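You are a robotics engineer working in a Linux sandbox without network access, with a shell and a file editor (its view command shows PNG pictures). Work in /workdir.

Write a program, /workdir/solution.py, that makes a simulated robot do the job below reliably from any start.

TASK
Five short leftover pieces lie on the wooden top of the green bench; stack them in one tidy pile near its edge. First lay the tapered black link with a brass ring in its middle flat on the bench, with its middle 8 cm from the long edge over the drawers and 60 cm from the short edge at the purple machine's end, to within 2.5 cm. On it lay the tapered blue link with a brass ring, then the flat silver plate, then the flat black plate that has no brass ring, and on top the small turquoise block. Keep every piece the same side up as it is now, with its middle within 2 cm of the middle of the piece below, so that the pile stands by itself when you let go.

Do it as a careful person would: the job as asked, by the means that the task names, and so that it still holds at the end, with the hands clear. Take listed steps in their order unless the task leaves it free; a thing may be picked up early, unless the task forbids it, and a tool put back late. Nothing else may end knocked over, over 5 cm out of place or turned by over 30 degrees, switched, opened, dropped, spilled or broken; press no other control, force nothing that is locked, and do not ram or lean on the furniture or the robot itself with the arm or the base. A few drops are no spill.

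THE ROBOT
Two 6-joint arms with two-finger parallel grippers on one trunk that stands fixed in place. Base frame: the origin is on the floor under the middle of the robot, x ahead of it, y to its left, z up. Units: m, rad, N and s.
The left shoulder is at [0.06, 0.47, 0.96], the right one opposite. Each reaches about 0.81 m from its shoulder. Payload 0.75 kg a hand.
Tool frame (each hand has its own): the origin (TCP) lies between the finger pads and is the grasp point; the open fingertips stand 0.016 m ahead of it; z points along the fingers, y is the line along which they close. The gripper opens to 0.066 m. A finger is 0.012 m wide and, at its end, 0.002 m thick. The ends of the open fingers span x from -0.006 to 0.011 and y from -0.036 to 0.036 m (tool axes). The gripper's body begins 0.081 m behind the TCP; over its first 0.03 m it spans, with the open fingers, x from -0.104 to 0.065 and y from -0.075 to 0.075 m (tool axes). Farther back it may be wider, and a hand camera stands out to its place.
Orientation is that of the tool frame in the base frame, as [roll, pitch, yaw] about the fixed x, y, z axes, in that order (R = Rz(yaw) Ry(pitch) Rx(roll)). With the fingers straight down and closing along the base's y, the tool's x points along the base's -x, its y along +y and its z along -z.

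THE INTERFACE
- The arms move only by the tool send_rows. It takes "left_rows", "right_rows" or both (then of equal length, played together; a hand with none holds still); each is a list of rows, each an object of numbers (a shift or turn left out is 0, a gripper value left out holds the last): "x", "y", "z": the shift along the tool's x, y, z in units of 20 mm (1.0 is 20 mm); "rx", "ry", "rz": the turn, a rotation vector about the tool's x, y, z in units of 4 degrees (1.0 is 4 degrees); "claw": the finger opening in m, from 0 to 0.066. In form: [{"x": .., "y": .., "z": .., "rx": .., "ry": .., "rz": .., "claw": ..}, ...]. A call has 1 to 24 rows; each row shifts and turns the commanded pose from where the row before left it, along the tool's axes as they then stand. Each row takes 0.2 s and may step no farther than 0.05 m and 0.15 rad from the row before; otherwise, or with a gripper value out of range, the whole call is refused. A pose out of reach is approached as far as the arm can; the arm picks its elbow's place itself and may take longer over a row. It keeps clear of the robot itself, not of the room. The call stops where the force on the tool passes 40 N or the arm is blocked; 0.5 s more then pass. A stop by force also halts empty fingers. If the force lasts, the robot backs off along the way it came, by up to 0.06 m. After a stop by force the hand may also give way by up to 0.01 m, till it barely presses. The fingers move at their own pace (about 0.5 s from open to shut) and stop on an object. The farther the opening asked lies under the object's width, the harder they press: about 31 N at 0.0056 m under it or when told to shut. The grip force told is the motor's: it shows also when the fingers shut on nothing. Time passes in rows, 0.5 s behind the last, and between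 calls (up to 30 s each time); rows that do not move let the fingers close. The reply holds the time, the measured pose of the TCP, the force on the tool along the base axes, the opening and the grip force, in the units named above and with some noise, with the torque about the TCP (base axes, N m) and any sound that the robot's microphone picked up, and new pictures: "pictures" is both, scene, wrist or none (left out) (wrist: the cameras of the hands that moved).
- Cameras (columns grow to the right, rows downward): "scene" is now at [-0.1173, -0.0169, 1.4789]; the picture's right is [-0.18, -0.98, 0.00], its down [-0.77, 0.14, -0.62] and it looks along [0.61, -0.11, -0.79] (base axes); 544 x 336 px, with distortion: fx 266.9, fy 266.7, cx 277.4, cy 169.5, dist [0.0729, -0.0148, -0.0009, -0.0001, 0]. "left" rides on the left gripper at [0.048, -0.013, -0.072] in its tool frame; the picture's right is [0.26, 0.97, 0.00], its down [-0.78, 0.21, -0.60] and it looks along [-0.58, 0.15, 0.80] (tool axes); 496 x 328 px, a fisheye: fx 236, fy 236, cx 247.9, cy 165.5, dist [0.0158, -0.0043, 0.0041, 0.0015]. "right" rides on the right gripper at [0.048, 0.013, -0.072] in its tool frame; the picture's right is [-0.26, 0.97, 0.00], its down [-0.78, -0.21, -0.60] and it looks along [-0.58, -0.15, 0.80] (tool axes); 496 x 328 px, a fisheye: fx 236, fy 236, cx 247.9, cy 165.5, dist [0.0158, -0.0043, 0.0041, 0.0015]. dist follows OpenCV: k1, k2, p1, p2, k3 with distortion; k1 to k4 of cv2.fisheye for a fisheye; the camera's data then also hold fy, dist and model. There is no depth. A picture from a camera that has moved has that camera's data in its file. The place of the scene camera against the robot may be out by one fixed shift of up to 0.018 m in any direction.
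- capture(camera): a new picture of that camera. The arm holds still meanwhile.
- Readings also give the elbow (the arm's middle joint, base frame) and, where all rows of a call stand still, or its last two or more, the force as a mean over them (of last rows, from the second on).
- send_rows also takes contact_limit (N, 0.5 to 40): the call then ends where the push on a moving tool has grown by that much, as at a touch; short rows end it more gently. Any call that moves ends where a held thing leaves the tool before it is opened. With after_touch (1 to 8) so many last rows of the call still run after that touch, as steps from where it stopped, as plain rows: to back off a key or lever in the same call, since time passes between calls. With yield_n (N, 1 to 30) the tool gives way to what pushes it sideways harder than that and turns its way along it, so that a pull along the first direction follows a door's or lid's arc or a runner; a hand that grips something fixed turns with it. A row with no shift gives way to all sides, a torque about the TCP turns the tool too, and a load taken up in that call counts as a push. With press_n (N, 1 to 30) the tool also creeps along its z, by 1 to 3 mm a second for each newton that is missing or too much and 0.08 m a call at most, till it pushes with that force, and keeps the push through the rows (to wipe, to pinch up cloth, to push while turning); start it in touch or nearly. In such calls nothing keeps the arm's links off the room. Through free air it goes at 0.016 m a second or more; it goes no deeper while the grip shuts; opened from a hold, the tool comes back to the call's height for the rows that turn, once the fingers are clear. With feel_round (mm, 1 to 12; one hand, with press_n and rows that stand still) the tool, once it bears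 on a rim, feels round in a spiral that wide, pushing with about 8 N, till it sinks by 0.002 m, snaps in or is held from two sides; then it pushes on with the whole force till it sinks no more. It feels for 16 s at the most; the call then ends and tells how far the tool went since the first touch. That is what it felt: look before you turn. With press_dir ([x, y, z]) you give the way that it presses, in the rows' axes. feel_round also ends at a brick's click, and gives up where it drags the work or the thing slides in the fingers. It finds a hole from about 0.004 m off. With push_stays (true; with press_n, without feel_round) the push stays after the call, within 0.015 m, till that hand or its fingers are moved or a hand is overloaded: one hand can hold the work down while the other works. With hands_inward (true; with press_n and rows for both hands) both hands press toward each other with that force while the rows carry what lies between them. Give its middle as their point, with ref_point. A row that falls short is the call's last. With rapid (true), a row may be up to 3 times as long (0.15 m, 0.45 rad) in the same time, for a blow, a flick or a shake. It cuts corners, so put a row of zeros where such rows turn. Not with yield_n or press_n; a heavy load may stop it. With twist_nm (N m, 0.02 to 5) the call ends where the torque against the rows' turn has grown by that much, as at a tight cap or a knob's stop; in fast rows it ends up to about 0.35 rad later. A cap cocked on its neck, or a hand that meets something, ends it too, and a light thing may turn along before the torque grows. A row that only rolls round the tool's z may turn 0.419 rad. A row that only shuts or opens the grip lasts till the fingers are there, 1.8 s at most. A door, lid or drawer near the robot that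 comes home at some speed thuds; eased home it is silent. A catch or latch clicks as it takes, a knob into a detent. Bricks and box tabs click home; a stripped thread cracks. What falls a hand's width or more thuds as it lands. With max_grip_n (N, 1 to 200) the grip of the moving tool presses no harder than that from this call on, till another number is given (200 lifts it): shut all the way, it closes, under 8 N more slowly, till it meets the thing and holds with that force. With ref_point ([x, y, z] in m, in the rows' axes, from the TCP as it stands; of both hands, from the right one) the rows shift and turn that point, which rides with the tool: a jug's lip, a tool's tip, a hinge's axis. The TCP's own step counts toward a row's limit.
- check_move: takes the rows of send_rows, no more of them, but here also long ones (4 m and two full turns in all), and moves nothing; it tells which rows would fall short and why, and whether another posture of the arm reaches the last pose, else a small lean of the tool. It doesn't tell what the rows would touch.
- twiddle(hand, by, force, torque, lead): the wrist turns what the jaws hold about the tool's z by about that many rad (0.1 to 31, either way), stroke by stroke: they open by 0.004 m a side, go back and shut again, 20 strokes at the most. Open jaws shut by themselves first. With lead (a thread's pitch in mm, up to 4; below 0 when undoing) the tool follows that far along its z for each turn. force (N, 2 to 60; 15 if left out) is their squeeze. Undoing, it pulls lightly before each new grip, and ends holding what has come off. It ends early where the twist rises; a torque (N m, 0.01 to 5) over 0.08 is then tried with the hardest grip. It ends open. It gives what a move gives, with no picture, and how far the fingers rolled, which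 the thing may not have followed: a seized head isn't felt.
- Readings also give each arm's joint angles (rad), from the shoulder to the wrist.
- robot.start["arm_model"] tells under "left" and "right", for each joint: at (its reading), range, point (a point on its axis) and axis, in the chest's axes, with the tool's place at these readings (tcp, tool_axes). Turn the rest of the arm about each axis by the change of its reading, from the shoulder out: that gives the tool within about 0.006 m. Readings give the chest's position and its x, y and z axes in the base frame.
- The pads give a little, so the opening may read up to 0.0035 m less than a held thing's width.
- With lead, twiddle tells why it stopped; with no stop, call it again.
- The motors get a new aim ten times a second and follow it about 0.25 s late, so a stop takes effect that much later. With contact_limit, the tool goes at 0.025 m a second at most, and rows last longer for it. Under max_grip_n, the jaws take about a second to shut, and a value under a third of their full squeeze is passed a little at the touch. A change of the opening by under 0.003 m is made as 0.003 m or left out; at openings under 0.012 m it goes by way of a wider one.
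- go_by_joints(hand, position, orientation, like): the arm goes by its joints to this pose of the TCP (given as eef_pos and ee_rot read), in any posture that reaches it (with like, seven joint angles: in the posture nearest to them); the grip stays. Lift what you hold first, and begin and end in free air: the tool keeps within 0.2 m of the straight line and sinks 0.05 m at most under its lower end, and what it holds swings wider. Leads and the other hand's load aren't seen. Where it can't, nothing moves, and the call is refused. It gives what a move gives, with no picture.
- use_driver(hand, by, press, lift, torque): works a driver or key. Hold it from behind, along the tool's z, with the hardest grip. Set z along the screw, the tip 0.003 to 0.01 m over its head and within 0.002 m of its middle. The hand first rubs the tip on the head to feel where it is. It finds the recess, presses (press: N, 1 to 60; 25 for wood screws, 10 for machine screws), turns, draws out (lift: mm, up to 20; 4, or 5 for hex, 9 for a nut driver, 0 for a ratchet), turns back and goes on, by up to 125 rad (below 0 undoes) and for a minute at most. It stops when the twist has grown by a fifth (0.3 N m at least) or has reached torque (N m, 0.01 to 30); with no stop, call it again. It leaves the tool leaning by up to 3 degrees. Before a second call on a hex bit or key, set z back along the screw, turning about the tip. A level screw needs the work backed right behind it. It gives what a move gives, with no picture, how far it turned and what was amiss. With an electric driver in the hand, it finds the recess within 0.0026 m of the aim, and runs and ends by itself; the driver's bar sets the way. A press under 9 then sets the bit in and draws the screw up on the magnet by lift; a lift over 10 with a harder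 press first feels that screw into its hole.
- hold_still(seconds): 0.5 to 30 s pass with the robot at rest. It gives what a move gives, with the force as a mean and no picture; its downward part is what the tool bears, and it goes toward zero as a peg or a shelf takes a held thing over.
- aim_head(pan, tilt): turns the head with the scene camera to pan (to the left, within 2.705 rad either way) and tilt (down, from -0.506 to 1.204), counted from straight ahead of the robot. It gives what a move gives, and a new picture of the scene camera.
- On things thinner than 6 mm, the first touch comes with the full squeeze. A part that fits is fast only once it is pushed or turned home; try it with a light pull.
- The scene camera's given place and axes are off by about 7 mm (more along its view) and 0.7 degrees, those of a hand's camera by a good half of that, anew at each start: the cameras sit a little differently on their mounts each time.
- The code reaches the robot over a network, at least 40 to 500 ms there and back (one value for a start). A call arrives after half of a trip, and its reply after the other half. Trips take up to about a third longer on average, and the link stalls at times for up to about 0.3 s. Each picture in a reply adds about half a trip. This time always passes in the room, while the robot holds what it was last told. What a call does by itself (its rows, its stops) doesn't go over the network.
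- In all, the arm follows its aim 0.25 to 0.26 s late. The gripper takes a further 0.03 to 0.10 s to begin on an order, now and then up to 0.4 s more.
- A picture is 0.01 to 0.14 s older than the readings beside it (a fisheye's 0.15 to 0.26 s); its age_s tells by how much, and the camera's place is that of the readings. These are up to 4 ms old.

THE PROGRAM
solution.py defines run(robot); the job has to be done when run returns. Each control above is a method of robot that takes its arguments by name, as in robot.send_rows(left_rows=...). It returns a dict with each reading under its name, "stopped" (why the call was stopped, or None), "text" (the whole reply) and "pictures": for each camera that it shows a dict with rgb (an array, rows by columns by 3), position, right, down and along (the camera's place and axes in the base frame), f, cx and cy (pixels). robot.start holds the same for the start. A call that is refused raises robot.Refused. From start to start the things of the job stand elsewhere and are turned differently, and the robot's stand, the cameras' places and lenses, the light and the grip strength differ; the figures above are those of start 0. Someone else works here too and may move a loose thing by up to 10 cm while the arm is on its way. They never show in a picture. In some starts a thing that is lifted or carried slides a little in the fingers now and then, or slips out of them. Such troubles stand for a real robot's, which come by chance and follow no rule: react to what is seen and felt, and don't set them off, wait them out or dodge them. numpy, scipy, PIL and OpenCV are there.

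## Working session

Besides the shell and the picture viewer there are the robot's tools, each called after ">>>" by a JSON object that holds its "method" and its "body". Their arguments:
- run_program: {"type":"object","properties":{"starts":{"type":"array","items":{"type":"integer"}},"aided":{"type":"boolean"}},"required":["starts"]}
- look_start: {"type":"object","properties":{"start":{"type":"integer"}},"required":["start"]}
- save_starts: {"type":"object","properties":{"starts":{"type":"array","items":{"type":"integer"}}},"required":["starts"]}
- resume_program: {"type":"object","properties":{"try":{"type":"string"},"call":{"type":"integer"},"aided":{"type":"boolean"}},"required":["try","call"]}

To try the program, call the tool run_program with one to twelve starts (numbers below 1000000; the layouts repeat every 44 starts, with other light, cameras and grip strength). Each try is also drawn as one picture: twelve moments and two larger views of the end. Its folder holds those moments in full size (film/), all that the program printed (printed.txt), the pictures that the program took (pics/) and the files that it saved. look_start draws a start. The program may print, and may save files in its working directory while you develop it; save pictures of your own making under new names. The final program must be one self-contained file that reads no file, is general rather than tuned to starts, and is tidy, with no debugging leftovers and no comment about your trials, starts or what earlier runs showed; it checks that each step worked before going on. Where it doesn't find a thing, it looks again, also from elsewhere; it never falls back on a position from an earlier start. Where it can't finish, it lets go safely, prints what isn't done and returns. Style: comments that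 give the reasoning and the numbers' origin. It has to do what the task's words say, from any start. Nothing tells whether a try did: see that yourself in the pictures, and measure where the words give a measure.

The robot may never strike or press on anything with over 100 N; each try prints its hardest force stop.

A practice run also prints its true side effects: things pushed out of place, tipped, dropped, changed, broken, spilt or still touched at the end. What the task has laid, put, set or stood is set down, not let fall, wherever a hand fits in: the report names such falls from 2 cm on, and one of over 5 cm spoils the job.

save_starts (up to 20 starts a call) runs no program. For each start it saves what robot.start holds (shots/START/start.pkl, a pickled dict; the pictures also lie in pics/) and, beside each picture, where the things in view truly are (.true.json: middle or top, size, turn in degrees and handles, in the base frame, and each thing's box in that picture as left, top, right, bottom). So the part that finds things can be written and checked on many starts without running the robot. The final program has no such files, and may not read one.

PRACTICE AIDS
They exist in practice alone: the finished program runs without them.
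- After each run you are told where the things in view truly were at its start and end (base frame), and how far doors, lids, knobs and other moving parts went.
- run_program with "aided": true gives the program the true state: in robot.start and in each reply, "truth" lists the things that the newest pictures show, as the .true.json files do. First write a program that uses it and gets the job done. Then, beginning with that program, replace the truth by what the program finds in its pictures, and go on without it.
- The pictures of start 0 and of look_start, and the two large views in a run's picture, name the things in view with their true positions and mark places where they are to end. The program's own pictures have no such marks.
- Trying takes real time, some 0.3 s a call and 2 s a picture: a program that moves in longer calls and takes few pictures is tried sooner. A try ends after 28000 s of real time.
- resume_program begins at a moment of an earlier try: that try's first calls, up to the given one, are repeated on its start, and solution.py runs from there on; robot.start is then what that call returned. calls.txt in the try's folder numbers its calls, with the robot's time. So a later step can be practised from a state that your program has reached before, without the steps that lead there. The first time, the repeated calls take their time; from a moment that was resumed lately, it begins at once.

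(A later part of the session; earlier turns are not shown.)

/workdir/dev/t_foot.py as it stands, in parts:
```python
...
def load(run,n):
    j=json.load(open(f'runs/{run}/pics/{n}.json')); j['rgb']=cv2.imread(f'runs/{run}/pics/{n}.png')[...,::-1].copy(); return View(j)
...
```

```bash
cd /workdir; ls dev runs; cat dev/ed.py dev/brief.sh dev/snap.py build.sh
```

```text
dev:
a1.py
a10.py
a11.py
a12.py
a13.py
a2.py
a3.py
a4.py
a5.py
a6.py
a7.py
a7.txt
a8.py
a9.py
a_drift.py
a_lag.py
a_lag2.py
boxes.txt
brief.sh
calls.py
dbg.py
ed.py
exp2.py
exp3.py
exp4.py
explib.py
geo.py
geo0.py
gt.pkl
harness.py
show.py
snap.py
t_a.py
t_b.py
t_c.py
t_d.py
t_e.py
t_f.py
t_foot.py
t_g.py
t_h.py
t_map.py
t_plan.py
t_seq.py
t_transit.py
t_vis.py
truth.py
vis0.py

runs:
002_start1
003_start0
004_start0
004_start1
004_start10
004_start11
004_start13
004_start17
004_start2
004_start5
004_start7
004_start9
005_start10
005_start13
006_start10
006_start13
007_start0
008_start3
009_start0
009_start1
009_start5
009_start6
010_start0
010_start1
010_start5
def sub(f,a,b):
    f='/workdir/src/'+f if '/' not in f else f
    s=open(f).read(); assert s.count(a)==1,(f,s.count(a),a); open(f,'w').write(s.replace(a,b))
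def cut(f,a,z,b):
    """replace from the start of a up to the start of z"""
    f='/workdir/src/'+f if '/' not in f else f
    s=open(f).read(); assert s.count(a)==1,(f,s.count(a),a); i=s.index(a); j=s.index(z,i+1) if z else len(s); open(f,'w').write(s[:i]+b+s[j:])
#!/bin/sh
# usage: brief.sh RUN [N lines]
grep "PICK\|SLIDE\|SETBACK\|STRAY\|STOPPED\|TEXT\|REFUSED\|Traceback\|Error\|head strains" /workdir/runs/$1/log.txt | cut -c1-${3:-130} | head -${2:-30}
import pickle,glob,json; from dbg import *
np.set_printoptions(precision=1,suppress=True,linewidth=200)
class Fake: start=pickle.load(open('/workdir/shots/0/start.pkl','rb'))
_P={}
def picture(run,told):
    if run not in _P: _P[run]=[(f,json.load(open(f))) for f in sorted(glob.glob(f'/workdir/runs/{run}/pics/*.json')) if 'true' not in f]
    return _P[run]
def snaps(run):
    S=pickle.load(open(f'/workdir/runs/{run}/log.pkl','rb'))[1]; P=picture(run,None); i=0; last=None
    for s in S:
        if not (last and last['call']==s['call'] and np.allclose(last['told'],s['told'],atol=1e-7)):
            ks=[k for k in list(range(i+1,len(P)))+list(range(i,-1,-1)) if np.abs(np.array(P[k][1]['position'])-s['told']).max()<1e-6]
            i=ks[0]
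        s['file'],s['json']=P[i]; last=s
    return S
def restore(s):
    j=dict(s['json']); j['rgb']=cv2.imread(s['file'][:-4]+'png')[...,::-1].copy(); v=View(j)
    w=World(None); w.guess=Pose(*s['guess']); w.told=v.told; names={p.name:p for p in w.pieces}
    for p,r in zip(w.pieces,s['pieces']):
        if r:
            p.solid=LINK_TURNED if r[3] else p.solid; p.body=Body(p.solid,Pose(r[0],r[1])); p.body.cov=r[2]; p.under=names.get(r[4])
    arm=None; cam=w.head
    if s['arm']:
        a=s['arm']; arm=Arm(Fake,a['side']); arm.joints=a['joints']; arm.mount=Pose(*a['mount']); arm.stand=Pose(*a['stand']); arm.opening=a['opening']; cam=arm.camera
        v.cover(fingers(arm.opening),arm.mount)
        if a['load']:
            n,t,p,R=a['load']; arm.load=Body(LINK_TURNED if t else names[n].solid,Pose(p,R)); arm.name=n; v.cover([(arm.load.solid,arm.load.pose)],arm.mount)
    cam.state,cam.cov=s['state'],s['cov']
    return w,v,cam,arm
KIND={'black link':'rocker link','blue link':'rocker link','silver plate':'brake adapter','black plate':'brake adapter','turquoise block':'hose block'}
def err(s,name,solid,pose):
    c=[np.array(t['centre'])-s['frame'] for t in s['truth'] or [] if t['name']==KIND[name]]
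    if not c: return None
    mid=pose((0,0,solid.size[2]/2)); d=min((mid-t for t in c),key=np.linalg.norm)
    return d*1e3 if np.linalg.norm(d)<.1 else None
if __name__=='__main__':
    ims=[]
    for a in sys.argv[1:]:
        run,c=a.split(':'); s=[s for s in snaps(run) if s['call']==int(c)][0]; w,v,cam,arm=restore(s); p0=cam.pose
        seen=w.track(v,cam); print(a,[p.name for p in seen],cam.pose.minus(p0)*[1e3,1e3,1e3,57,57,57])
        th=[(p.solid,p.pose) for p in w.lying()]
        ims.append(drawfit(v,cam.pose,[(p.solid,p.pose) for p in seen]+[(BENCH,Pose())],1.6,FIXTURES+th))
    while len(ims)%2: ims.append(ims[0]*0)
    cv2.imwrite('pics/a.png',np.vstack([np.hstack(ims[i:i+2]) for i in range(0,len(ims),2)])[...,::-1])
#!/bin/sh
cd /workdir && cat src/[0-9]*.py > build/final.py && cp build/final.py solution.py
[ "$1" = dev ] && cat dev/harness.py >> solution.py
exit 0
```

View /workdir/start0/pics/000_scene.png

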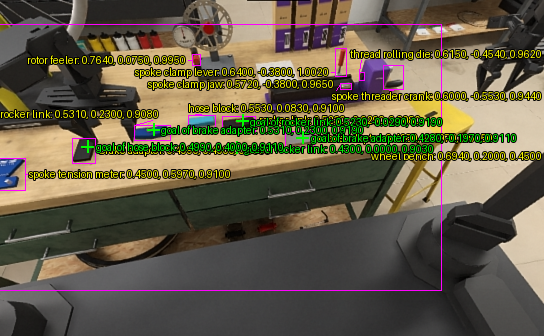

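```bash
cd /workdir; dev/brief.sh 010_start0 40 150; echo; dev/brief.sh 010_start1 40 170
```

```text
  1 TEXT left joints allow a turn about the tool's z of: [3.665, -2.269] None
  7 TEXT right joints allow a turn about the tool's z of: [3.491, -2.443] None
 15 PICK black link right lean 35 skew 0 aside 0 q [0.63 1.05 0.61 0.54 1.15 2.05]
 22 SETBACK in pick the black link isn't where it was
 31 PICK black link right lean 22 skew 0 aside 0 q [0.57 0.88 0.87 0.33 1.21 2.09]
 67 PICK blue link left lean 22 skew 0 aside 0 q [-0.31 0.70 1.17 -0.40 1.17 -1.76]
110 PICK silver plate right lean 30 skew 0 aside 0 q [0.41 0.48 1.56 0.61 1.00 1.65]
150 PICK black plate left lean 22 skew 0 aside 0 q [-0.11 0.82 0.96 -0.09 1.71 -0.16]
189 PICK turquoise block left lean 40 skew 0 aside 0 q [-0.46 0.99 0.76 -0.72 1.11 -1.84]
232 STRAY black plate [77.2 595.8 0.0]
232 PICK turquoise block left lean 30 skew 10 aside 0 q [-0.77 0.79 0.90 -0.39 1.03 -2.45]
283 SETBACK in put the turquoise block doesn't come to rest at its place
312 SETBACK in put the turquoise block doesn't come to rest at its place
327 PICK black plate right lean 22 skew 0 aside 7 q [0.79 0.89 0.84 0.27 1.17 2.38]
378 SETBACK in put the black plate doesn't come to rest at its place
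409 SETBACK in put the black plate doesn't come to rest at its place
425 PICK blue link left lean 22 skew 0 aside 0 q [0.56 0.36 1.68 -0.41 1.39 -0.99]
440 SETBACK in pick the fingers missed the blue link
447 PICK blue link left lean -22 skew 0 aside 0 q [0.54 0.48 1.48 -0.39 1.38 2.14]
464 SETBACK in pick the fingers missed the blue link
471 SLIDE[-0.0 -25.0 0.0] blue link left lean -0 skew 0 aside 0 q [0.35 0.37 1.58 -0.05 1.16 -1.31]
491 SLIDE[52.0 -30.0 0.0] blue link right lean 30 skew 0 aside 0 q [1.00 0.91 0.71 -0.45 1.26 -2.11]
517 SLIDE[34.6 -20.0 0.0] blue link right lean 30 skew 0 aside 0 q [0.73 0.90 0.81 0.46 1.17 2.15]
540 PICK blue link right lean 35 skew 0 aside 0 q [0.64 0.95 0.80 0.52 1.11 2.06]
575 PICK turquoise block left lean 22 skew 0 aside 0 q [-0.59 0.87 0.88 -0.44 1.14 -2.09]
612 PICK turquoise block left lean 22 skew 0 aside 0 q [-0.56 0.84 0.93 -0.40 1.14 -2.11]
651 PICK turquoise block left lean 12 skew 0 aside 0 q [-0.61 0.91 0.77 -0.21 1.29 -2.21]
692 PICK turquoise block left lean 22 skew 0 aside 0 q [-0.55 0.84 0.93 -0.39 1.15 -2.07]
724 PICK turquoise block left lean 22 skew 0 aside 0 q [-0.56 0.84 0.92 -0.38 1.15 -2.07]

  1 TEXT left joints allow a turn about the tool's z of: [4.014, -1.92] None
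  8 TEXT right joints allow a turn about the tool's z of: [1.92, -4.014] None
 17 PICK black link right lean 12 skew 0 aside 0 q [0.93 0.48 1.49 0.15 1.01 2.44]
 55 PICK blue link left lean 12 skew 0 aside 0 q [-0.70 0.31 1.74 -0.19 0.97 -2.17]
 98 SLIDE[-25.0 0.0 0.0] silver plate right lean 0 skew 0 aside 0 q [0.49 0.65 1.19 -0.03 1.28 0.47]
105 SETBACK in slide the silver plate isn't where it was
112 PICK silver plate right lean 12 skew 0 aside 0 q [0.29 0.41 1.60 0.19 1.04 1.76]
155 PICK black plate left lean -22 skew 0 aside 0 q [-0.43 0.62 1.32 0.25 0.86 -0.59]
194 PICK turquoise block left lean -45 skew 0 aside 4 q [-0.39 1.19 0.44 -0.72 1.27 1.28]
219 STOPPED stopped in row 3 (left hand): the force on the tool passed its limit at 40 N (the readings are from after the 
219 SETBACK in _send stopped in row 3 (left hand): the force on the tool passed its limit at 40 N (the readings are from after the stop); the commanded pose is now the me
224 STOPPED stopped in row 3 (left hand): the force on the tool passed its limit at 40 N (the readings are from after the 
224 SETBACK in _send stopped in row 3 (left hand): the force on the tool passed its limit at 40 N (the readings are from after the stop); the commanded pose is now the me
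234 TEXT stops so far: 2, the hardest at 40 N None
235 PICK turquoise block left lean -45 skew 0 aside 0 q [-0.41 1.11 0.57 -0.73 1.21 1.31]
256 STOPPED stopped in row 3 (left hand): the force on the tool passed its limit at 40 N (the readings are from after the 
256 SETBACK in _send stopped in row 3 (left hand): the force on the tool passed its limit at 40 N (the readings are from after the stop); the commanded pose is now the me
261 STOPPED stopped in row 4 (left hand): the force on the tool passed its limit at 40 N (the readings are from after the 
261 SETBACK in _send stopped in row 4 (left hand): the force on the tool passed its limit at 40 N (the readings are from after the stop); the commanded pose is now the me
271 TEXT stops so far: 4, the hardest at 40 N None
272 PICK turquoise block left lean 40 skew 0 aside 0 q [-0.45 1.09 0.58 -0.63 1.21 -1.91]
318 STRAY black plate [79.2 589.2 0.0]
318 PICK turquoise block right lean 12 skew -10 aside 0 q [0.94 0.83 0.79 0.04 1.29 2.65]
372 SETBACK in put the turquoise block doesn't come to rest at its place
406 SETBACK in put the turquoise block doesn't come to rest at its place
422 PICK blue link left lean 22 skew 0 aside 0 q [0.24 0.34 1.72 -0.37 1.20 -1.24]
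437 SETBACK in pick the fingers missed the blue link
444 PICK blue link left lean -22 skew 0 aside 0 q [0.25 0.39 1.63 -0.33 1.24 1.92]
461 SETBACK in pick the fingers missed the blue link
468 SLIDE[-0.0 -25.0 0.0] blue link left lean 0 skew 0 aside 0 q [0.05 0.38 1.56 0.04 1.16 -1.62]
495 PICK blue link left lean 22 skew 0 aside 0 q [0.18 0.46 1.54 -0.38 1.30 -1.24]
512 SETBACK in pick the fingers missed the blue link
519 PICK blue link left lean 22 skew 0 aside 0 q [0.15 0.51 1.47 -0.39 1.22 -1.47]
532 SETBACK in pick the fingers missed the blue link
539 PICK blue link left lean -22 skew 0 aside 0 q [0.16 0.55 1.40 -0.37 1.29 1.83]
556 SETBACK in pick the fingers missed the blue link
563 SLIDE[-0.0 -25.0 0.0] blue link left lean 0 skew 0 aside 0 q [-0.01 0.50 1.39 0.05 1.26 1.50]
585 PICK blue link left lean 22 skew 0 aside 0 q [-0.25 0.58 1.36 0.42 1.35 1.09]
599 SETBACK in pick the fingers missed the blue link
606 PICK blue link left lean -22 skew 0 aside 0 q [-0.26 0.58 1.36 0.42 1.35 -2.04]
```

```bash
cd /workdir; cat dev/a_lag2.py; cat dev/t_seq.py; cat dev/dbg.py | head -40; cat dev/t_plan.py
```

```text
import pickle,glob,sys,numpy as np
from scipy.optimize import least_squares
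from dbg import *
np.set_printoptions(precision=1,suppress=True,linewidth=200)
D={}
for f in sorted(glob.glob('runs/%s_start*/log.pkl'%sys.argv[1])):
  S=pickle.load(open(f,'rb'))[0]
  n=next((i for i,s in enumerate(S) if 'after' not in s),len(S)); S=S[:n]
  for j in range(6):
    for sign in (-1,1):
      for s in S:
        d=s['after'][j]-s['before'][j]; last=np.diff(np.r_[s['command'][j],s['path'][:,j]]); last=last[np.abs(last)>1e-6]
        if len(last) and np.sign(last[-1])==sign and np.sign(d)==sign and abs(d)>.003 and s['z']>.03:
            q=s['after']; tz=(rot_y(q[1]+q[2])@rot_z(q[3])@rot_y(q[4]))[:,2]
            D.setdefault((j,sign),[]).append((f+s['side'],1,np.sin(q[1]),np.sin(q[1]+q[2]),tz[0],s['load'],(s['path'][-1][j]-q[j])*1e3))
for (j,sign),rows in sorted(D.items()):
    g=np.array([r[0] for r in rows]); R=np.array([r[1:] for r in rows],float)
    X=R[:,:5] if j==1 else R[:,[0,2,3,4]] if j==2 else R[:,[0,3]]
    r=least_squares(lambda p:X@p-R[:,5],np.zeros(X.shape[1]),loss='soft_l1',f_scale=3)
    print(j,sign,len(R),r.x,'mad %.1f p95 %.1f'%(np.median(np.abs(r.fun)),np.percentile(np.abs(r.fun),95)),'per arm',np.array([np.median(-r.fun[g==k]) for k in sorted(set(g))]))
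from snap import *
import final
def seq(run,verbose=False,upto=10**6):
    keep={}; out=[]
    for s in snaps(run):
        if not s['arm'] or s['call']>upto: continue
        w,v,cam,arm=restore(s)
        if arm.side in keep:
            cam.state,cam.cov,q=keep[arm.side]; arm.doubt(np.linalg.norm(arm.joints-q))
        S=[]; f=EdgeFit.__init__
        def g(self,*a,**k): f(self,*a,**k); S.append(self.camera_strain)
        EdgeFit.__init__=g; seen=w.track(v,cam); EdgeFit.__init__=f
        keep[arm.side]=cam.state,cam.cov,arm.joints
        e=rel=None
        if arm.load:
            e=err(s,arm.name,arm.load.solid,arm.hand()@arm.load.pose)
            for p in seen:
                if p.pose.apart(GOAL)<.02 and e is not None and err(s,p.name,p.solid,p.pose) is not None: rel=e-err(s,p.name,p.solid,p.pose)
        out.append((s['call'],e,rel,S[1],len(seen)))
        if verbose: print(run,out[-1],[p.name for p in seen])
    return out
if __name__=='__main__':
    final.WORTH=float(sys.argv[1]); final.DRIFT=final.DRIFT*float(sys.argv[2]); O=[]
    for a in sys.argv[3:]:
        r,u=a.split(':'); O+=seq(r,False,int(u))
    E=np.array([o[1] for o in O if o[1] is not None]); R=np.array([o[2] for o in O if o[2] is not None]); S=np.array([o[3] for o in O])
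    print(sys.argv[1:3],len(E),'load rms',np.sqrt((E**2).mean(0)),'max',np.abs(E).max(0),'rel rms',np.sqrt((R**2).mean(0)),'max',np.abs(R).max(0),'strain',np.percentile(S,[50,90,100]),'seen',sum(o[4] for o in O))
import sys; sys.path.insert(0,'/workdir/build'); import final as S; from final import *
def drawfit(view,cam,things,z=2,screens=()):
    im=cv2.resize(np.clip(view.rgb,0,255).astype(np.uint8),None,fx=z,fy=z,interpolation=cv2.INTER_CUBIC)
    fr=cv2.resize(view.free,None,fx=z,fy=z,interpolation=cv2.INTER_NEAREST)
    for c in cv2.findContours(fr,cv2.RETR_LIST,cv2.CHAIN_APPROX_NONE)[0]: cv2.polylines(im,[c],True,(255,0,255),1)
    for solid,pose in things:
        for u in contour(view,cam,solid,pose,screens)[1]: cv2.circle(im,tuple(((u+.5)*z-.5).round().astype(int)),1,(0,255,0),-1)
    return im
import pickle,time; from dbg import *; from truth import layout
np.set_printoptions(precision=2,suppress=True,linewidth=170)
class Fake:
    def __init__(s,n): s.start=pickle.load(open(f'/workdir/shots/{n}/start.pkl','rb'))
def setup(n):
    L=layout(n); job=Job(Fake(n))
    for a in job.arms: a.stand=Pose((-L['front'],-L['end'],-.9)); a.joints=a.parked
    for p in job.world.pieces: p.lay(flat((L[p.name][0]-L['front'],L[p.name][1]-L['end'],0),L[p.name][2]))
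    return job,L
def desc(g,pose):
    R=(pose@g.hold).R; q=g.arm.joints_for(pose@g.hold)
    return "%s l%d s%d a%d e%.2f"%(g.arm.side[0],round(np.arcsin(R[2,0])/DEG),g.skew,round(np.linalg.norm(g.aside)*1e3),q[2])
def simulate(job,out,gaps=None):
    def move(piece,goal):
        t=time.time(); pl=Planner(job.world,job.arms,piece,goal); g=pl.choose()
        if not g: out.append(f'{piece.name}:NONE({time.time()-t:.0f}s)'); return False
        c,place=pl.onward(g,piece.pose); d=desc(g,piece.pose)
        tag='' if goal and place.apart(goal)<1e-3 else ' STOP(%.2f,%.2f)'%tuple(place.p[:2])
        out.append(f'{piece.name[:3]}{piece.name.split()[1][0]} {d}>{desc(g,place).split()[-1]}{tag} turn{round(pl._turn(g,piece.pose,place)/DEG)} c{c:.1f} {time.time()-t:.0f}s')
        if gaps is not None: gaps(job,pl,g,place)
        piece.body=None; piece.lay(place,job.world.support_at(place.p)); return True
    job.move=move
    try:
        for _ in range(8):
            if not job.step(): return True
    except Setback as e: out.append('FAIL '+str(e))
if __name__=='__main__':
  for n in map(int,sys.argv[1:]):
    job,L=setup(n); out=[]; simulate(job,out)
    print(n,'f%.2f e%.2f'%(L['front'],L['end']),' | '.join(out),flush=True)
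```

```bash
cd /workdir; cat > dev/sends.py <<'E'
import pickle,sys,numpy as np
np.set_printoptions(precision=2,suppress=True,linewidth=200)
S=pickle.load(open(f'/workdir/runs/{sys.argv[1]}/log.pkl','rb'))[0]
for s in S:
    if int(sys.argv[2])<=s['call']<=int(sys.argv[3]):
        F=s.get('F'); print(s['call'],s['side'][0],len(s['path']),s['before'][:3],'d',((s['path'][-1]-s['command'])[:3]*1e3).round(),'F',None if F is None else np.round(F),None if F is None else round(np.linalg.norm(F)),'z%.0f'%(s['z']*1e3),'L'*s['load'])
E
python dev/sends.py 010_start1 196 226; echo; python dev/sends.py 010_start1 276 300
```

```text
196 l 28 [-0.26 -0.04  1.38] d [    6.  1073. -1146.] F [-29.   8.  -9.] 31 z282 
198 l 3 [-0.25  1.03  0.24] d [ -3. -10. 256.] F [13. -4.  6.] 15 z166 
199 l 2 [-0.25  1.03  0.48] d [0. 0. 0.] F [14. -2.  6.] 15 z92 
200 l 8 [-0.25  1.04  0.48] d [-81.  50.  56.] F [-3.  2.  2.] 4 z89 
201 l 2 [-0.33  1.06  0.55] d [0. 0. 0.] F [-9.  3.  0.] 9 z53 
202 l 3 [-0.33  1.06  0.55] d [-19.  42. -48.] F [-30.  11.  -2.] 32 z53 
203 l 1 [-0.35  1.1   0.52] d [ -2.   4. -11.] F [-32.  12.  -3.] 35 z40 
204 l 1 [-0.35  1.11  0.5 ] d [  6. -22.  17.] F [18. -7.  4.] 20 z40 
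205 l 1 [-0.35  1.11  0.51] d [ 0. -2.  0.] F [22. -8.  3.] 23 z39 
206 l 1 [-0.35  1.11  0.51] d [ 0. -3.  0.] F [ 25. -10.   2.] 27 z40 
207 l 1 [-0.35  1.11  0.51] d [  0.  -2. -15.] F [16. -6. -1.] 17 z38 
208 l 8 [-0.35  1.11  0.52] d [-43.  91. -53.] F [-25.  12.   0.] 27 z38 
209 l 2 [-0.39  1.18  0.43] d [0. 0. 0.] F [-25.  11.  -1.] 27 z22 
210 l 1 [-0.39  1.18  0.43] d [  0. -41.  43.] F [ 35. -13.   2.] 38 z21 
211 l 1 [-0.39  1.16  0.48] d [-1. -4. -8.] F [-3.  0. -7.] 8 z15 
212 l 1 [-0.39  1.16  0.49] d [ 0. -3. -3.] F [ 33. -13.  -0.] 35 z16 
213 l 3 [-0.39  1.16  0.48] d [0. 0. 0.] F [18. -6. -2.] 20 z19 
214 l 6 [-0.39  1.16  0.47] d [   0.   -4. -102.] F [-17.   7.  -8.] 20 z21 L
215 l 2 [-0.39  1.16  0.37] d [0. 0. 0.] F [-11.   4.  -7.] 14 z52 L
216 l 2 [-0.39  1.16  0.36] d [ -20.   19. -124.] F [-26.  11.  -6.] 29 z53 L
217 l 2 [-0.41  1.17  0.24] d [ 0. 31.  3.] F [ 7. -2.  6.] 10 z79 L
218 l 10 [-0.41  1.17  0.26] d [-300. -508.  765.] F None None z70 L
219 l 2 [-0.43  1.11  0.38] d [0. 0. 0.] F [-31.  15.  -6.] 35 z67 L
220 l 1 [-0.43  1.12  0.36] d [ 22. -30.  85.] F [ 28. -12.   3.] 31 z66 L
221 l 3 [-0.41  1.12  0.43] d [ -6. -14.  14.] F [ 34. -13.   2.] 36 z49 L
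222 l 3 [-0.41  1.12  0.44] d [-5. -9.  5.] F [ 36. -15.   1.] 38 z49 L
223 l 3 [-0.41  1.12  0.44] d [1. 0. 0.] F None None z48 L
224 l 1 [-0.41  1.11  0.45] d [0. 0. 7.] F [19. -7.  5.] 21 z49 L
225 l 1 [-0.42  1.11  0.46] d [ 0.  0. 13.] F [ 7. -4.  3.] 9 z49 L
226 l 1 [-0.41  1.11  0.46] d [ -0.  -3. -10.] F [-7.  3. -1.] 8 z48 L

277 l 3 [-0.34  1.    0.26] d [   8. -102.  369.] F [ 32. -12.   5.] 35 z163 
278 l 2 [-0.33  0.94  0.62] d [0. 0. 0.] F [ 32. -11.   4.] 34 z89 
279 l 7 [-0.33  0.93  0.63] d [-56. 127. -26.] F [-28.  12.  -4.] 31 z94 
280 l 2 [-0.38  1.03  0.6 ] d [0. 0. 0.] F [-17.   7.   0.] 18 z52 
281 l 2 [-0.38  1.03  0.6 ] d [-20.  19.   7.] F [-13.   7.   1.] 15 z53 
282 l 8 [-0.41  1.05  0.6 ] d [-30.  53. -33.] F [-29.  14.  -0.] 32 z42 
283 l 2 [-0.44  1.1   0.57] d [0. 0. 0.] F [-27.  13.  -0.] 30 z20 
284 l 1 [-0.44  1.1   0.57] d [  0. -37.  14.] F [18. -8. -2.] 19 z20 
285 l 1 [-0.44  1.1   0.57] d [ 0. -4.  9.] F [ 27. -13.   0.] 30 z20 
286 l 1 [-0.44  1.1   0.57] d [ 0. -4.  7.] F [ 34. -15.   0.] 37 z20 
287 l 1 [-0.44  1.1   0.58] d [ 5. -3.  0.] F [ 28. -14.  -2.] 31 z17 
288 l 1 [-0.44  1.09  0.59] d [  1.  44. -22.] F [-30.  13.  -3.] 33 z17 
289 l 1 [-0.43  1.09  0.59] d [-5.  3. -5.] F [-30.  15.  -2.] 33 z20 
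290 l 3 [-0.43  1.1   0.56] d [0. 0. 0.] F [-16.   8.   0.] 18 z20 
291 l 6 [-0.43  1.1   0.56] d [  0. -44. -88.] F [-6.  4. -9.] 11 z20 L
292 l 2 [-0.43  1.1   0.48] d [0. 0. 0.] F [ 5. -2. -6.] 8 z44 L
293 l 1 [-0.43  1.1   0.49] d [  0.  73. -62.] F [-31.  15.  -5.] 35 z52 L
294 l 13 [-0.43  1.12  0.45] d [-363. -800. 1129.] F [ 14. -12.   1.] 19 z53 L
295 l 2 [-0.79  0.36  1.54] d [0. 0. 0.] F [ 14. -11.   1.] 18 z104 L
296 l 2 [-0.79  0.35  1.55] d [-20.  52. -46.] F [-12.  12.  -5.] 18 z98 L
297 l 11 [-0.82  0.37  1.52] d [   7.  269. -401.] F [-15.  16.  -5.] 22 z101 L
298 l 2 [-0.81  0.64  1.12] d [0. 0. 0.] F [-14.  14.  -4.] 20 z99 L
299 l 3 [-0.81  0.64  1.12] d [ 3.  4. 92.] F [ 3. -3.  7.] 8 z99 L
300 l 1 [-0.81  0.64  1.19] d [  2.   0. -26.] F [-14.  14.  -4.] 20 z79 L
```

```bash
cd /workdir; export PYTHONPATH=$PYTHONPATH:dev; python dev/a_lag2.py 010; awk '$1>=15&&$1<=40' runs/010_start0/log.txt | cut -c1-330 | grep -v settle; awk '$1>=205&&$1<=233' runs/010_start0/log.txt | cut -c1-400 | grep -v settle
```

```text
0 -1 166 [-3.1 -0. ] mad 1.4 p95 5.9 per arm [ 0.2 -0.7 -1.1  1.3  0.3  2.9]
0 1 123 [ 2.7 -0.9] mad 1.7 p95 5.8 per arm [-0.1 -0.4 -1.  -0.1  0.4  1.3]
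1 -1 165 [-15.4 -31.4  -9.1  -5.9  -3.2] mad 2.6 p95 10.0 per arm [ 0.3 -1.7  0.1 -3.6  0.4  0.4]
1 1 278 [ 30.8   0.1 -34.4  -8.5   0.7] mad 2.5 p95 10.3 per arm [-0.8  2.2 -0.   0.2  0.5 -2.5]
2 -1 222 [  9.1 -24.    0.9  -3.6] mad 5.0 p95 18.6 per arm [-0.3  2.4 -2.2  0.6 -1.   3.7]
2 1 286 [ 9.4 -9.1  4.8 -0.9] mad 3.5 p95 11.7 per arm [ 0.5 -1.2 -0.8 -1.5  0.7  0. ]
3 -1 172 [-3.6  4.6] mad 2.7 p95 6.9 per arm [-1.5  2.6 -1.3  1.8  0.6  3. ]
3 1 183 [ 1.7 -1.8] mad 2.9 p95 8.2 per arm [-1.4  1.8 -1.6  0.7 -1.3  6.9]
4 -1 319 [-2.9 -8.7] mad 3.5 p95 11.2 per arm [ 0.3  0.5 -1.   1.2 -0.1  0.4]
4 1 193 [ 5.3 -5.2] mad 4.0 p95 12.5 per arm [-0.7  0.7  2.2  1.1  2.1 -3. ]
5 -1 203 [-4.1  4.7] mad 2.1 p95 7.4 per arm [ 0.8 -0.6 -0.3 -1.2  1.  -0.8]
5 1 199 [ 3.8 -4.7] mad 2.8 p95 7.6 per arm [-1.1  1.  -1.2  0.9 -0.3  3. ]
 15 SURVEY blal[171 571 -0] 90 err[-1.9 -0.1 -0.0] -0.1 | blul[179 831 -0] 89 err[-1.9 0.8 -0.0] -0.6 | silp[76 402 0] 90 err[-2.4 -1.0 0.0] -0.4 | blap[148 1001 -0] 0 err[-1.0 1.2 -0.0] 0.4 | turb[201 683 -0] 90 err[-2.2 -0.2 -0.0] -0.3 lost [] clutter 1
 15 PICK black link right lean 35 skew 0 aside 0 q [0.63 1.05 0.61 0.54 1.15 2.05]
 16   grip 56 -> 56.0 hand [-121.5 -111.6 229.3]
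 22 look r hand[152 529 85] moved[-17.7 21.1 0.7][0.5 -0.7 2.7] strain[15 2] :: silp[76 402 0] 88 err[-2.3 -1.1 0.0] -1.5
 22 SETBACK in pick the black link isn't where it was
 23   grip 56 -> 56.0 hand [152.1 529.1 86.0]
 31 SURVEY blal[144 505 -0] 90 err[-2.5 -1.2 -0.0] 0.3 | blul[179 830 -0] 90 err[-2.2 0.4 -0.0] -0.1 | silp[75 402 -0] 90 err[-2.6 -0.6 -0.0] -0.2 | blap[147 1001 -0] 1 err[-1.7 1.2 -0.0] 0.5 | turb[200 683 -0] 89 err[-2.6 0.3 -0.0] -0.6 lost [] clutter 1
 31 PICK black link right lean 22 skew 0 aside 0 q [0.57 0.88 0.87 0.33 1.21 2.09]
 32   grip 56 -> 56.0 hand [-116.7 -99.1 227.4]
 37 look r hand[153 464 89] moved[8.2 -3.7 1.8][0.0 -2.1 -3.8] strain[6] :: blal[143 505 0] 91 err[-3.8 -1.0 0.0] 0.7 | silp[76 402 0] 91 err[-2.1 -1.2 0.0] 0.5
 39 look r hand[142 489 49] moved[-0.4 -0.7 -0.6][-0.0 0.3 -0.2] strain[1] :: blal[143 505 0] 91 err[-3.5 -0.9 0.0] 0.7 | silp[76 402 0] 90 err[-2.0 -0.9 0.0] 0.5
210   grip 0 -> 29.0 hand [195.8 681.8 18.8]
211 PUT skew 0
212   load state [0.5 -0.0 -1.9] [0.3 0.1 0.7] open 29.0  LOAD[195.3 679.3 22.5] tilt[0.4 0.2] err[-4.7 -4.8 1.5] 0.2 TILT1
212 look l hand[196 686 40] moved[0.2 3.8 0.1][0.5 -0.2 -0.4] strain[5] LOAD[195.5 683.2 22.6] tilt[0.9 -0.1] err[-4.5 -0.9 1.6] -0.2 TILT1 :: blap[90 599 42] 89^ err[5.2 -1.0 -0.3] -0.5
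214   carried to [27 659 52] 90
215   load state [0.5 -0.0 -1.8] [0.3 0.6 0.6] open 29.0  LOAD[26.3 658.1 84.7] tilt[-0.9 0.1] err[-5.7 0.3 0.7] 0.2 TILT2
215 look l hand[35 660 99] moved[8.4 -1.2 -2.9][-0.2 -0.1 0.7] strain[2] LOAD[34.8 656.8 81.8] tilt[-1.0 -0.1] err[2.8 -1.0 -2.2] 0.9 TILT2 :: blap[90 599 42] 90^ err[4.5 -0.6 -0.3] 0.5
218   load state [0.7 -0.1 -2.1] [0.0 -0.6 0.8] open 29.0  LOAD[89.7 599.1 84.6] tilt[1.1 -0.2] err[2.7 -1.1 -2.4] 0.0 TILT1
222   touch miss [1.9 -0.7 -2.8] F [7.5, -5.3, 8.9]
223   load state [2.4 -0.2 -5.5] [-0.9 -9.8 0.9] open 29.0  LOAD[91.7 599.3 52.7] tilt[8.3 0.4] err[2.7 -1.1 0.6] -0.1 TILT1
224   grip 50 -> 49.9 hand [90.9 603.1 62.6]
226 look l hand[90 646 113] moved[-1.1 -0.2 1.4][-0.4 0.2 0.0] strain[0] :: turb[92 598 52] 90^ err[3.6 -1.1 -0.3] 0.5
232 STRAY black plate [77.2 595.8 0.0]
232 SURVEY blal[91 598 -0] 90 err[8.3 -4.7 -0.0] -0.3 | blul[91 596 16] 90^ err[7.8 -3.1 -0.1] -0.1 | silp[92 598 32] 90^ err[7.3 -2.4 0.2] 0.0 | blap[77 596 -0] 85 err[-8.0 -4.1 -32.0] -5.0 | turb[95 598 42] 90^ err[7.0 -1.2 -9.8] -0.4 lost [] clutter 1
232 PICK turquoise block left lean 30 skew 10 aside 0 q [-0.77 0.79 0.90 -0.39 1.03 -2.45]
233   grip 66 -> 65.9 hand [-123.0 1302.6 228.0]
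```

```bash
cd /workdir; cat dev/t_vis.py | head -50; grep -h "isn't where" -A12 runs/*/log.txt | grep -c SURVEY; for r in 008_start3 009_start0 009_start1 009_start5 009_start6 010_start0 010_start1 010_start5; do echo $r; grep -h "SURVEY\|isn't where" runs/$r/log.txt | grep -B1 -A1 "isn't where" | head -3 | sed 's/ err\[[^]]*\] [-0-9.]*//g' | cut -c1-150; done
```

```text
import sys,pickle,glob,time
sys.path.insert(0,'/workdir/build'); import final as S; from final import *
np.set_printoptions(precision=1,suppress=True,linewidth=170)
class Fake:
    def __init__(s,LOG): s.H=[e['r'] for e in LOG if e['tag']=='head']
    def aim_head(s,pan,tilt): return min(s.H,key=lambda r:abs(r['head pan, tilt'][0]-pan))
m0=S.match
def m(view,cam,im,solid,around,radius,*a,**k):
    r=m0(view,cam,im,solid,around,radius,*a,**k); SC.append(round(float(r[0]),2)); return r
S.match=m
for f in sorted(glob.glob('runs/004_start*/log.pkl')):
    LOG=pickle.load(open(f,'rb')); L=LOG[0]['L']; SC=[]; t=time.time()
    w=World(Fake(LOG)); views=w.find_bench(); t1=time.time(); lost=w.survey(views)
    st=w.stand(w.head.state)
    print(f[9:-8],'stand err',(st.p[:2]+[L['front'],L['end']])*1e3,'%.1f'%(st.yaw/DEG),'head',w.head.state[:3]*1e3,w.head.state[3:6]/DEG,'t %.1f %.1f'%(t1-t,time.time()-t1),SC,'clutter',[(s.corners.mean(0)[:2]*1e3).round().tolist() for s,_ in w.clutter])
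    print('    ',*[ (np.r_[(p.pose.p[:2]-np.array(L[p.name][:2])+[L['front'],L['end']])*1e3,wrap(p.pose.yaw-L[p.name][2]+np.pi*(p.solid is LINK_TURNED),2*np.pi if p.solid in TURNED else np.pi)/DEG] if p.body else None) for p in w.pieces])
9
008_start3
 51 SURVEY blal[79 597 0] 90 | blul[161 744 -0] 90 | silp[27 324 0] 90 | blap[127 925 -0] 0 | turb[267 611 0] 90 lost [] clutter 1
 59 SETBACK in pick the blue link isn't where it was
 67 SURVEY blal[79 597 0] 90 | blul[218 783 -0] 87 | silp[27 323 0] 90 | blap[127 925 -0] -0 | turb[269 611 0] 90 lost [] clutter 1
009_start0
 49 SURVEY blal[81 601 -0] 89 | blul[180 830 -0] 90 | silp[76 402 -0] 90 | blap[148 1001 -0] 0 | turb[201 683 0] 91 lost [] clutter 2
 57 SETBACK in pick the blue link isn't where it was
 65 SURVEY blal[81 601 -0] 89 | blul[136 800 -0] 95 | silp[76 402 -0] 90 | blap[148 1001 -0] -0 | turb[201 683 -0] 91 lost [] clutter 1
009_start1
009_start5
009_start6
 16 SURVEY blal[26 514 -0] 90 | blul[127 763 -0] 89 | silp[158 377 -0] 89 | blap[55 785 0] 1 | turb[267 591 -0] 90 lost [] clutter 1
 24 SETBACK in pick the black link isn't where it was
 32 SURVEY blal[52 601 -0] 87 | blul[127 763 -0] 90 | silp[158 378 -0] 90 | blap[56 785 -0] 1 | turb[267 591 -0] 90 lost [] clutter 1
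010_start0
 15 SURVEY blal[171 571 -0] 90 | blul[179 831 -0] 89 | silp[76 402 0] 90 | blap[148 1001 -0] 0 | turb[201 683 -0] 90 lost [] clutter 1
 22 SETBACK in pick the black link isn't where it was
 31 SURVEY blal[144 505 -0] 90 | blul[179 830 -0] 90 | silp[75 402 -0] 90 | blap[147 1001 -0] 1 | turb[200 683 -0] 89 lost [] clutter 1
010_start1
 98 SURVEY blal[79 599 0] 87 | blul[79 597 16] 87^ | silp[182 350 -0] 89 | blap[260 888 0] 1 | turb[302 715 0] 85 lost [] clutter 1
105 SETBACK in slide the silver plate isn't where it was
112 SURVEY blal[79 598 0] 87 | blul[79 597 16] 87^ | silp[141 282 -0] 87 | blap[260 888 -0] 1 | turb[303 716 0] 86 lost [] clutter 1
010_start5
```

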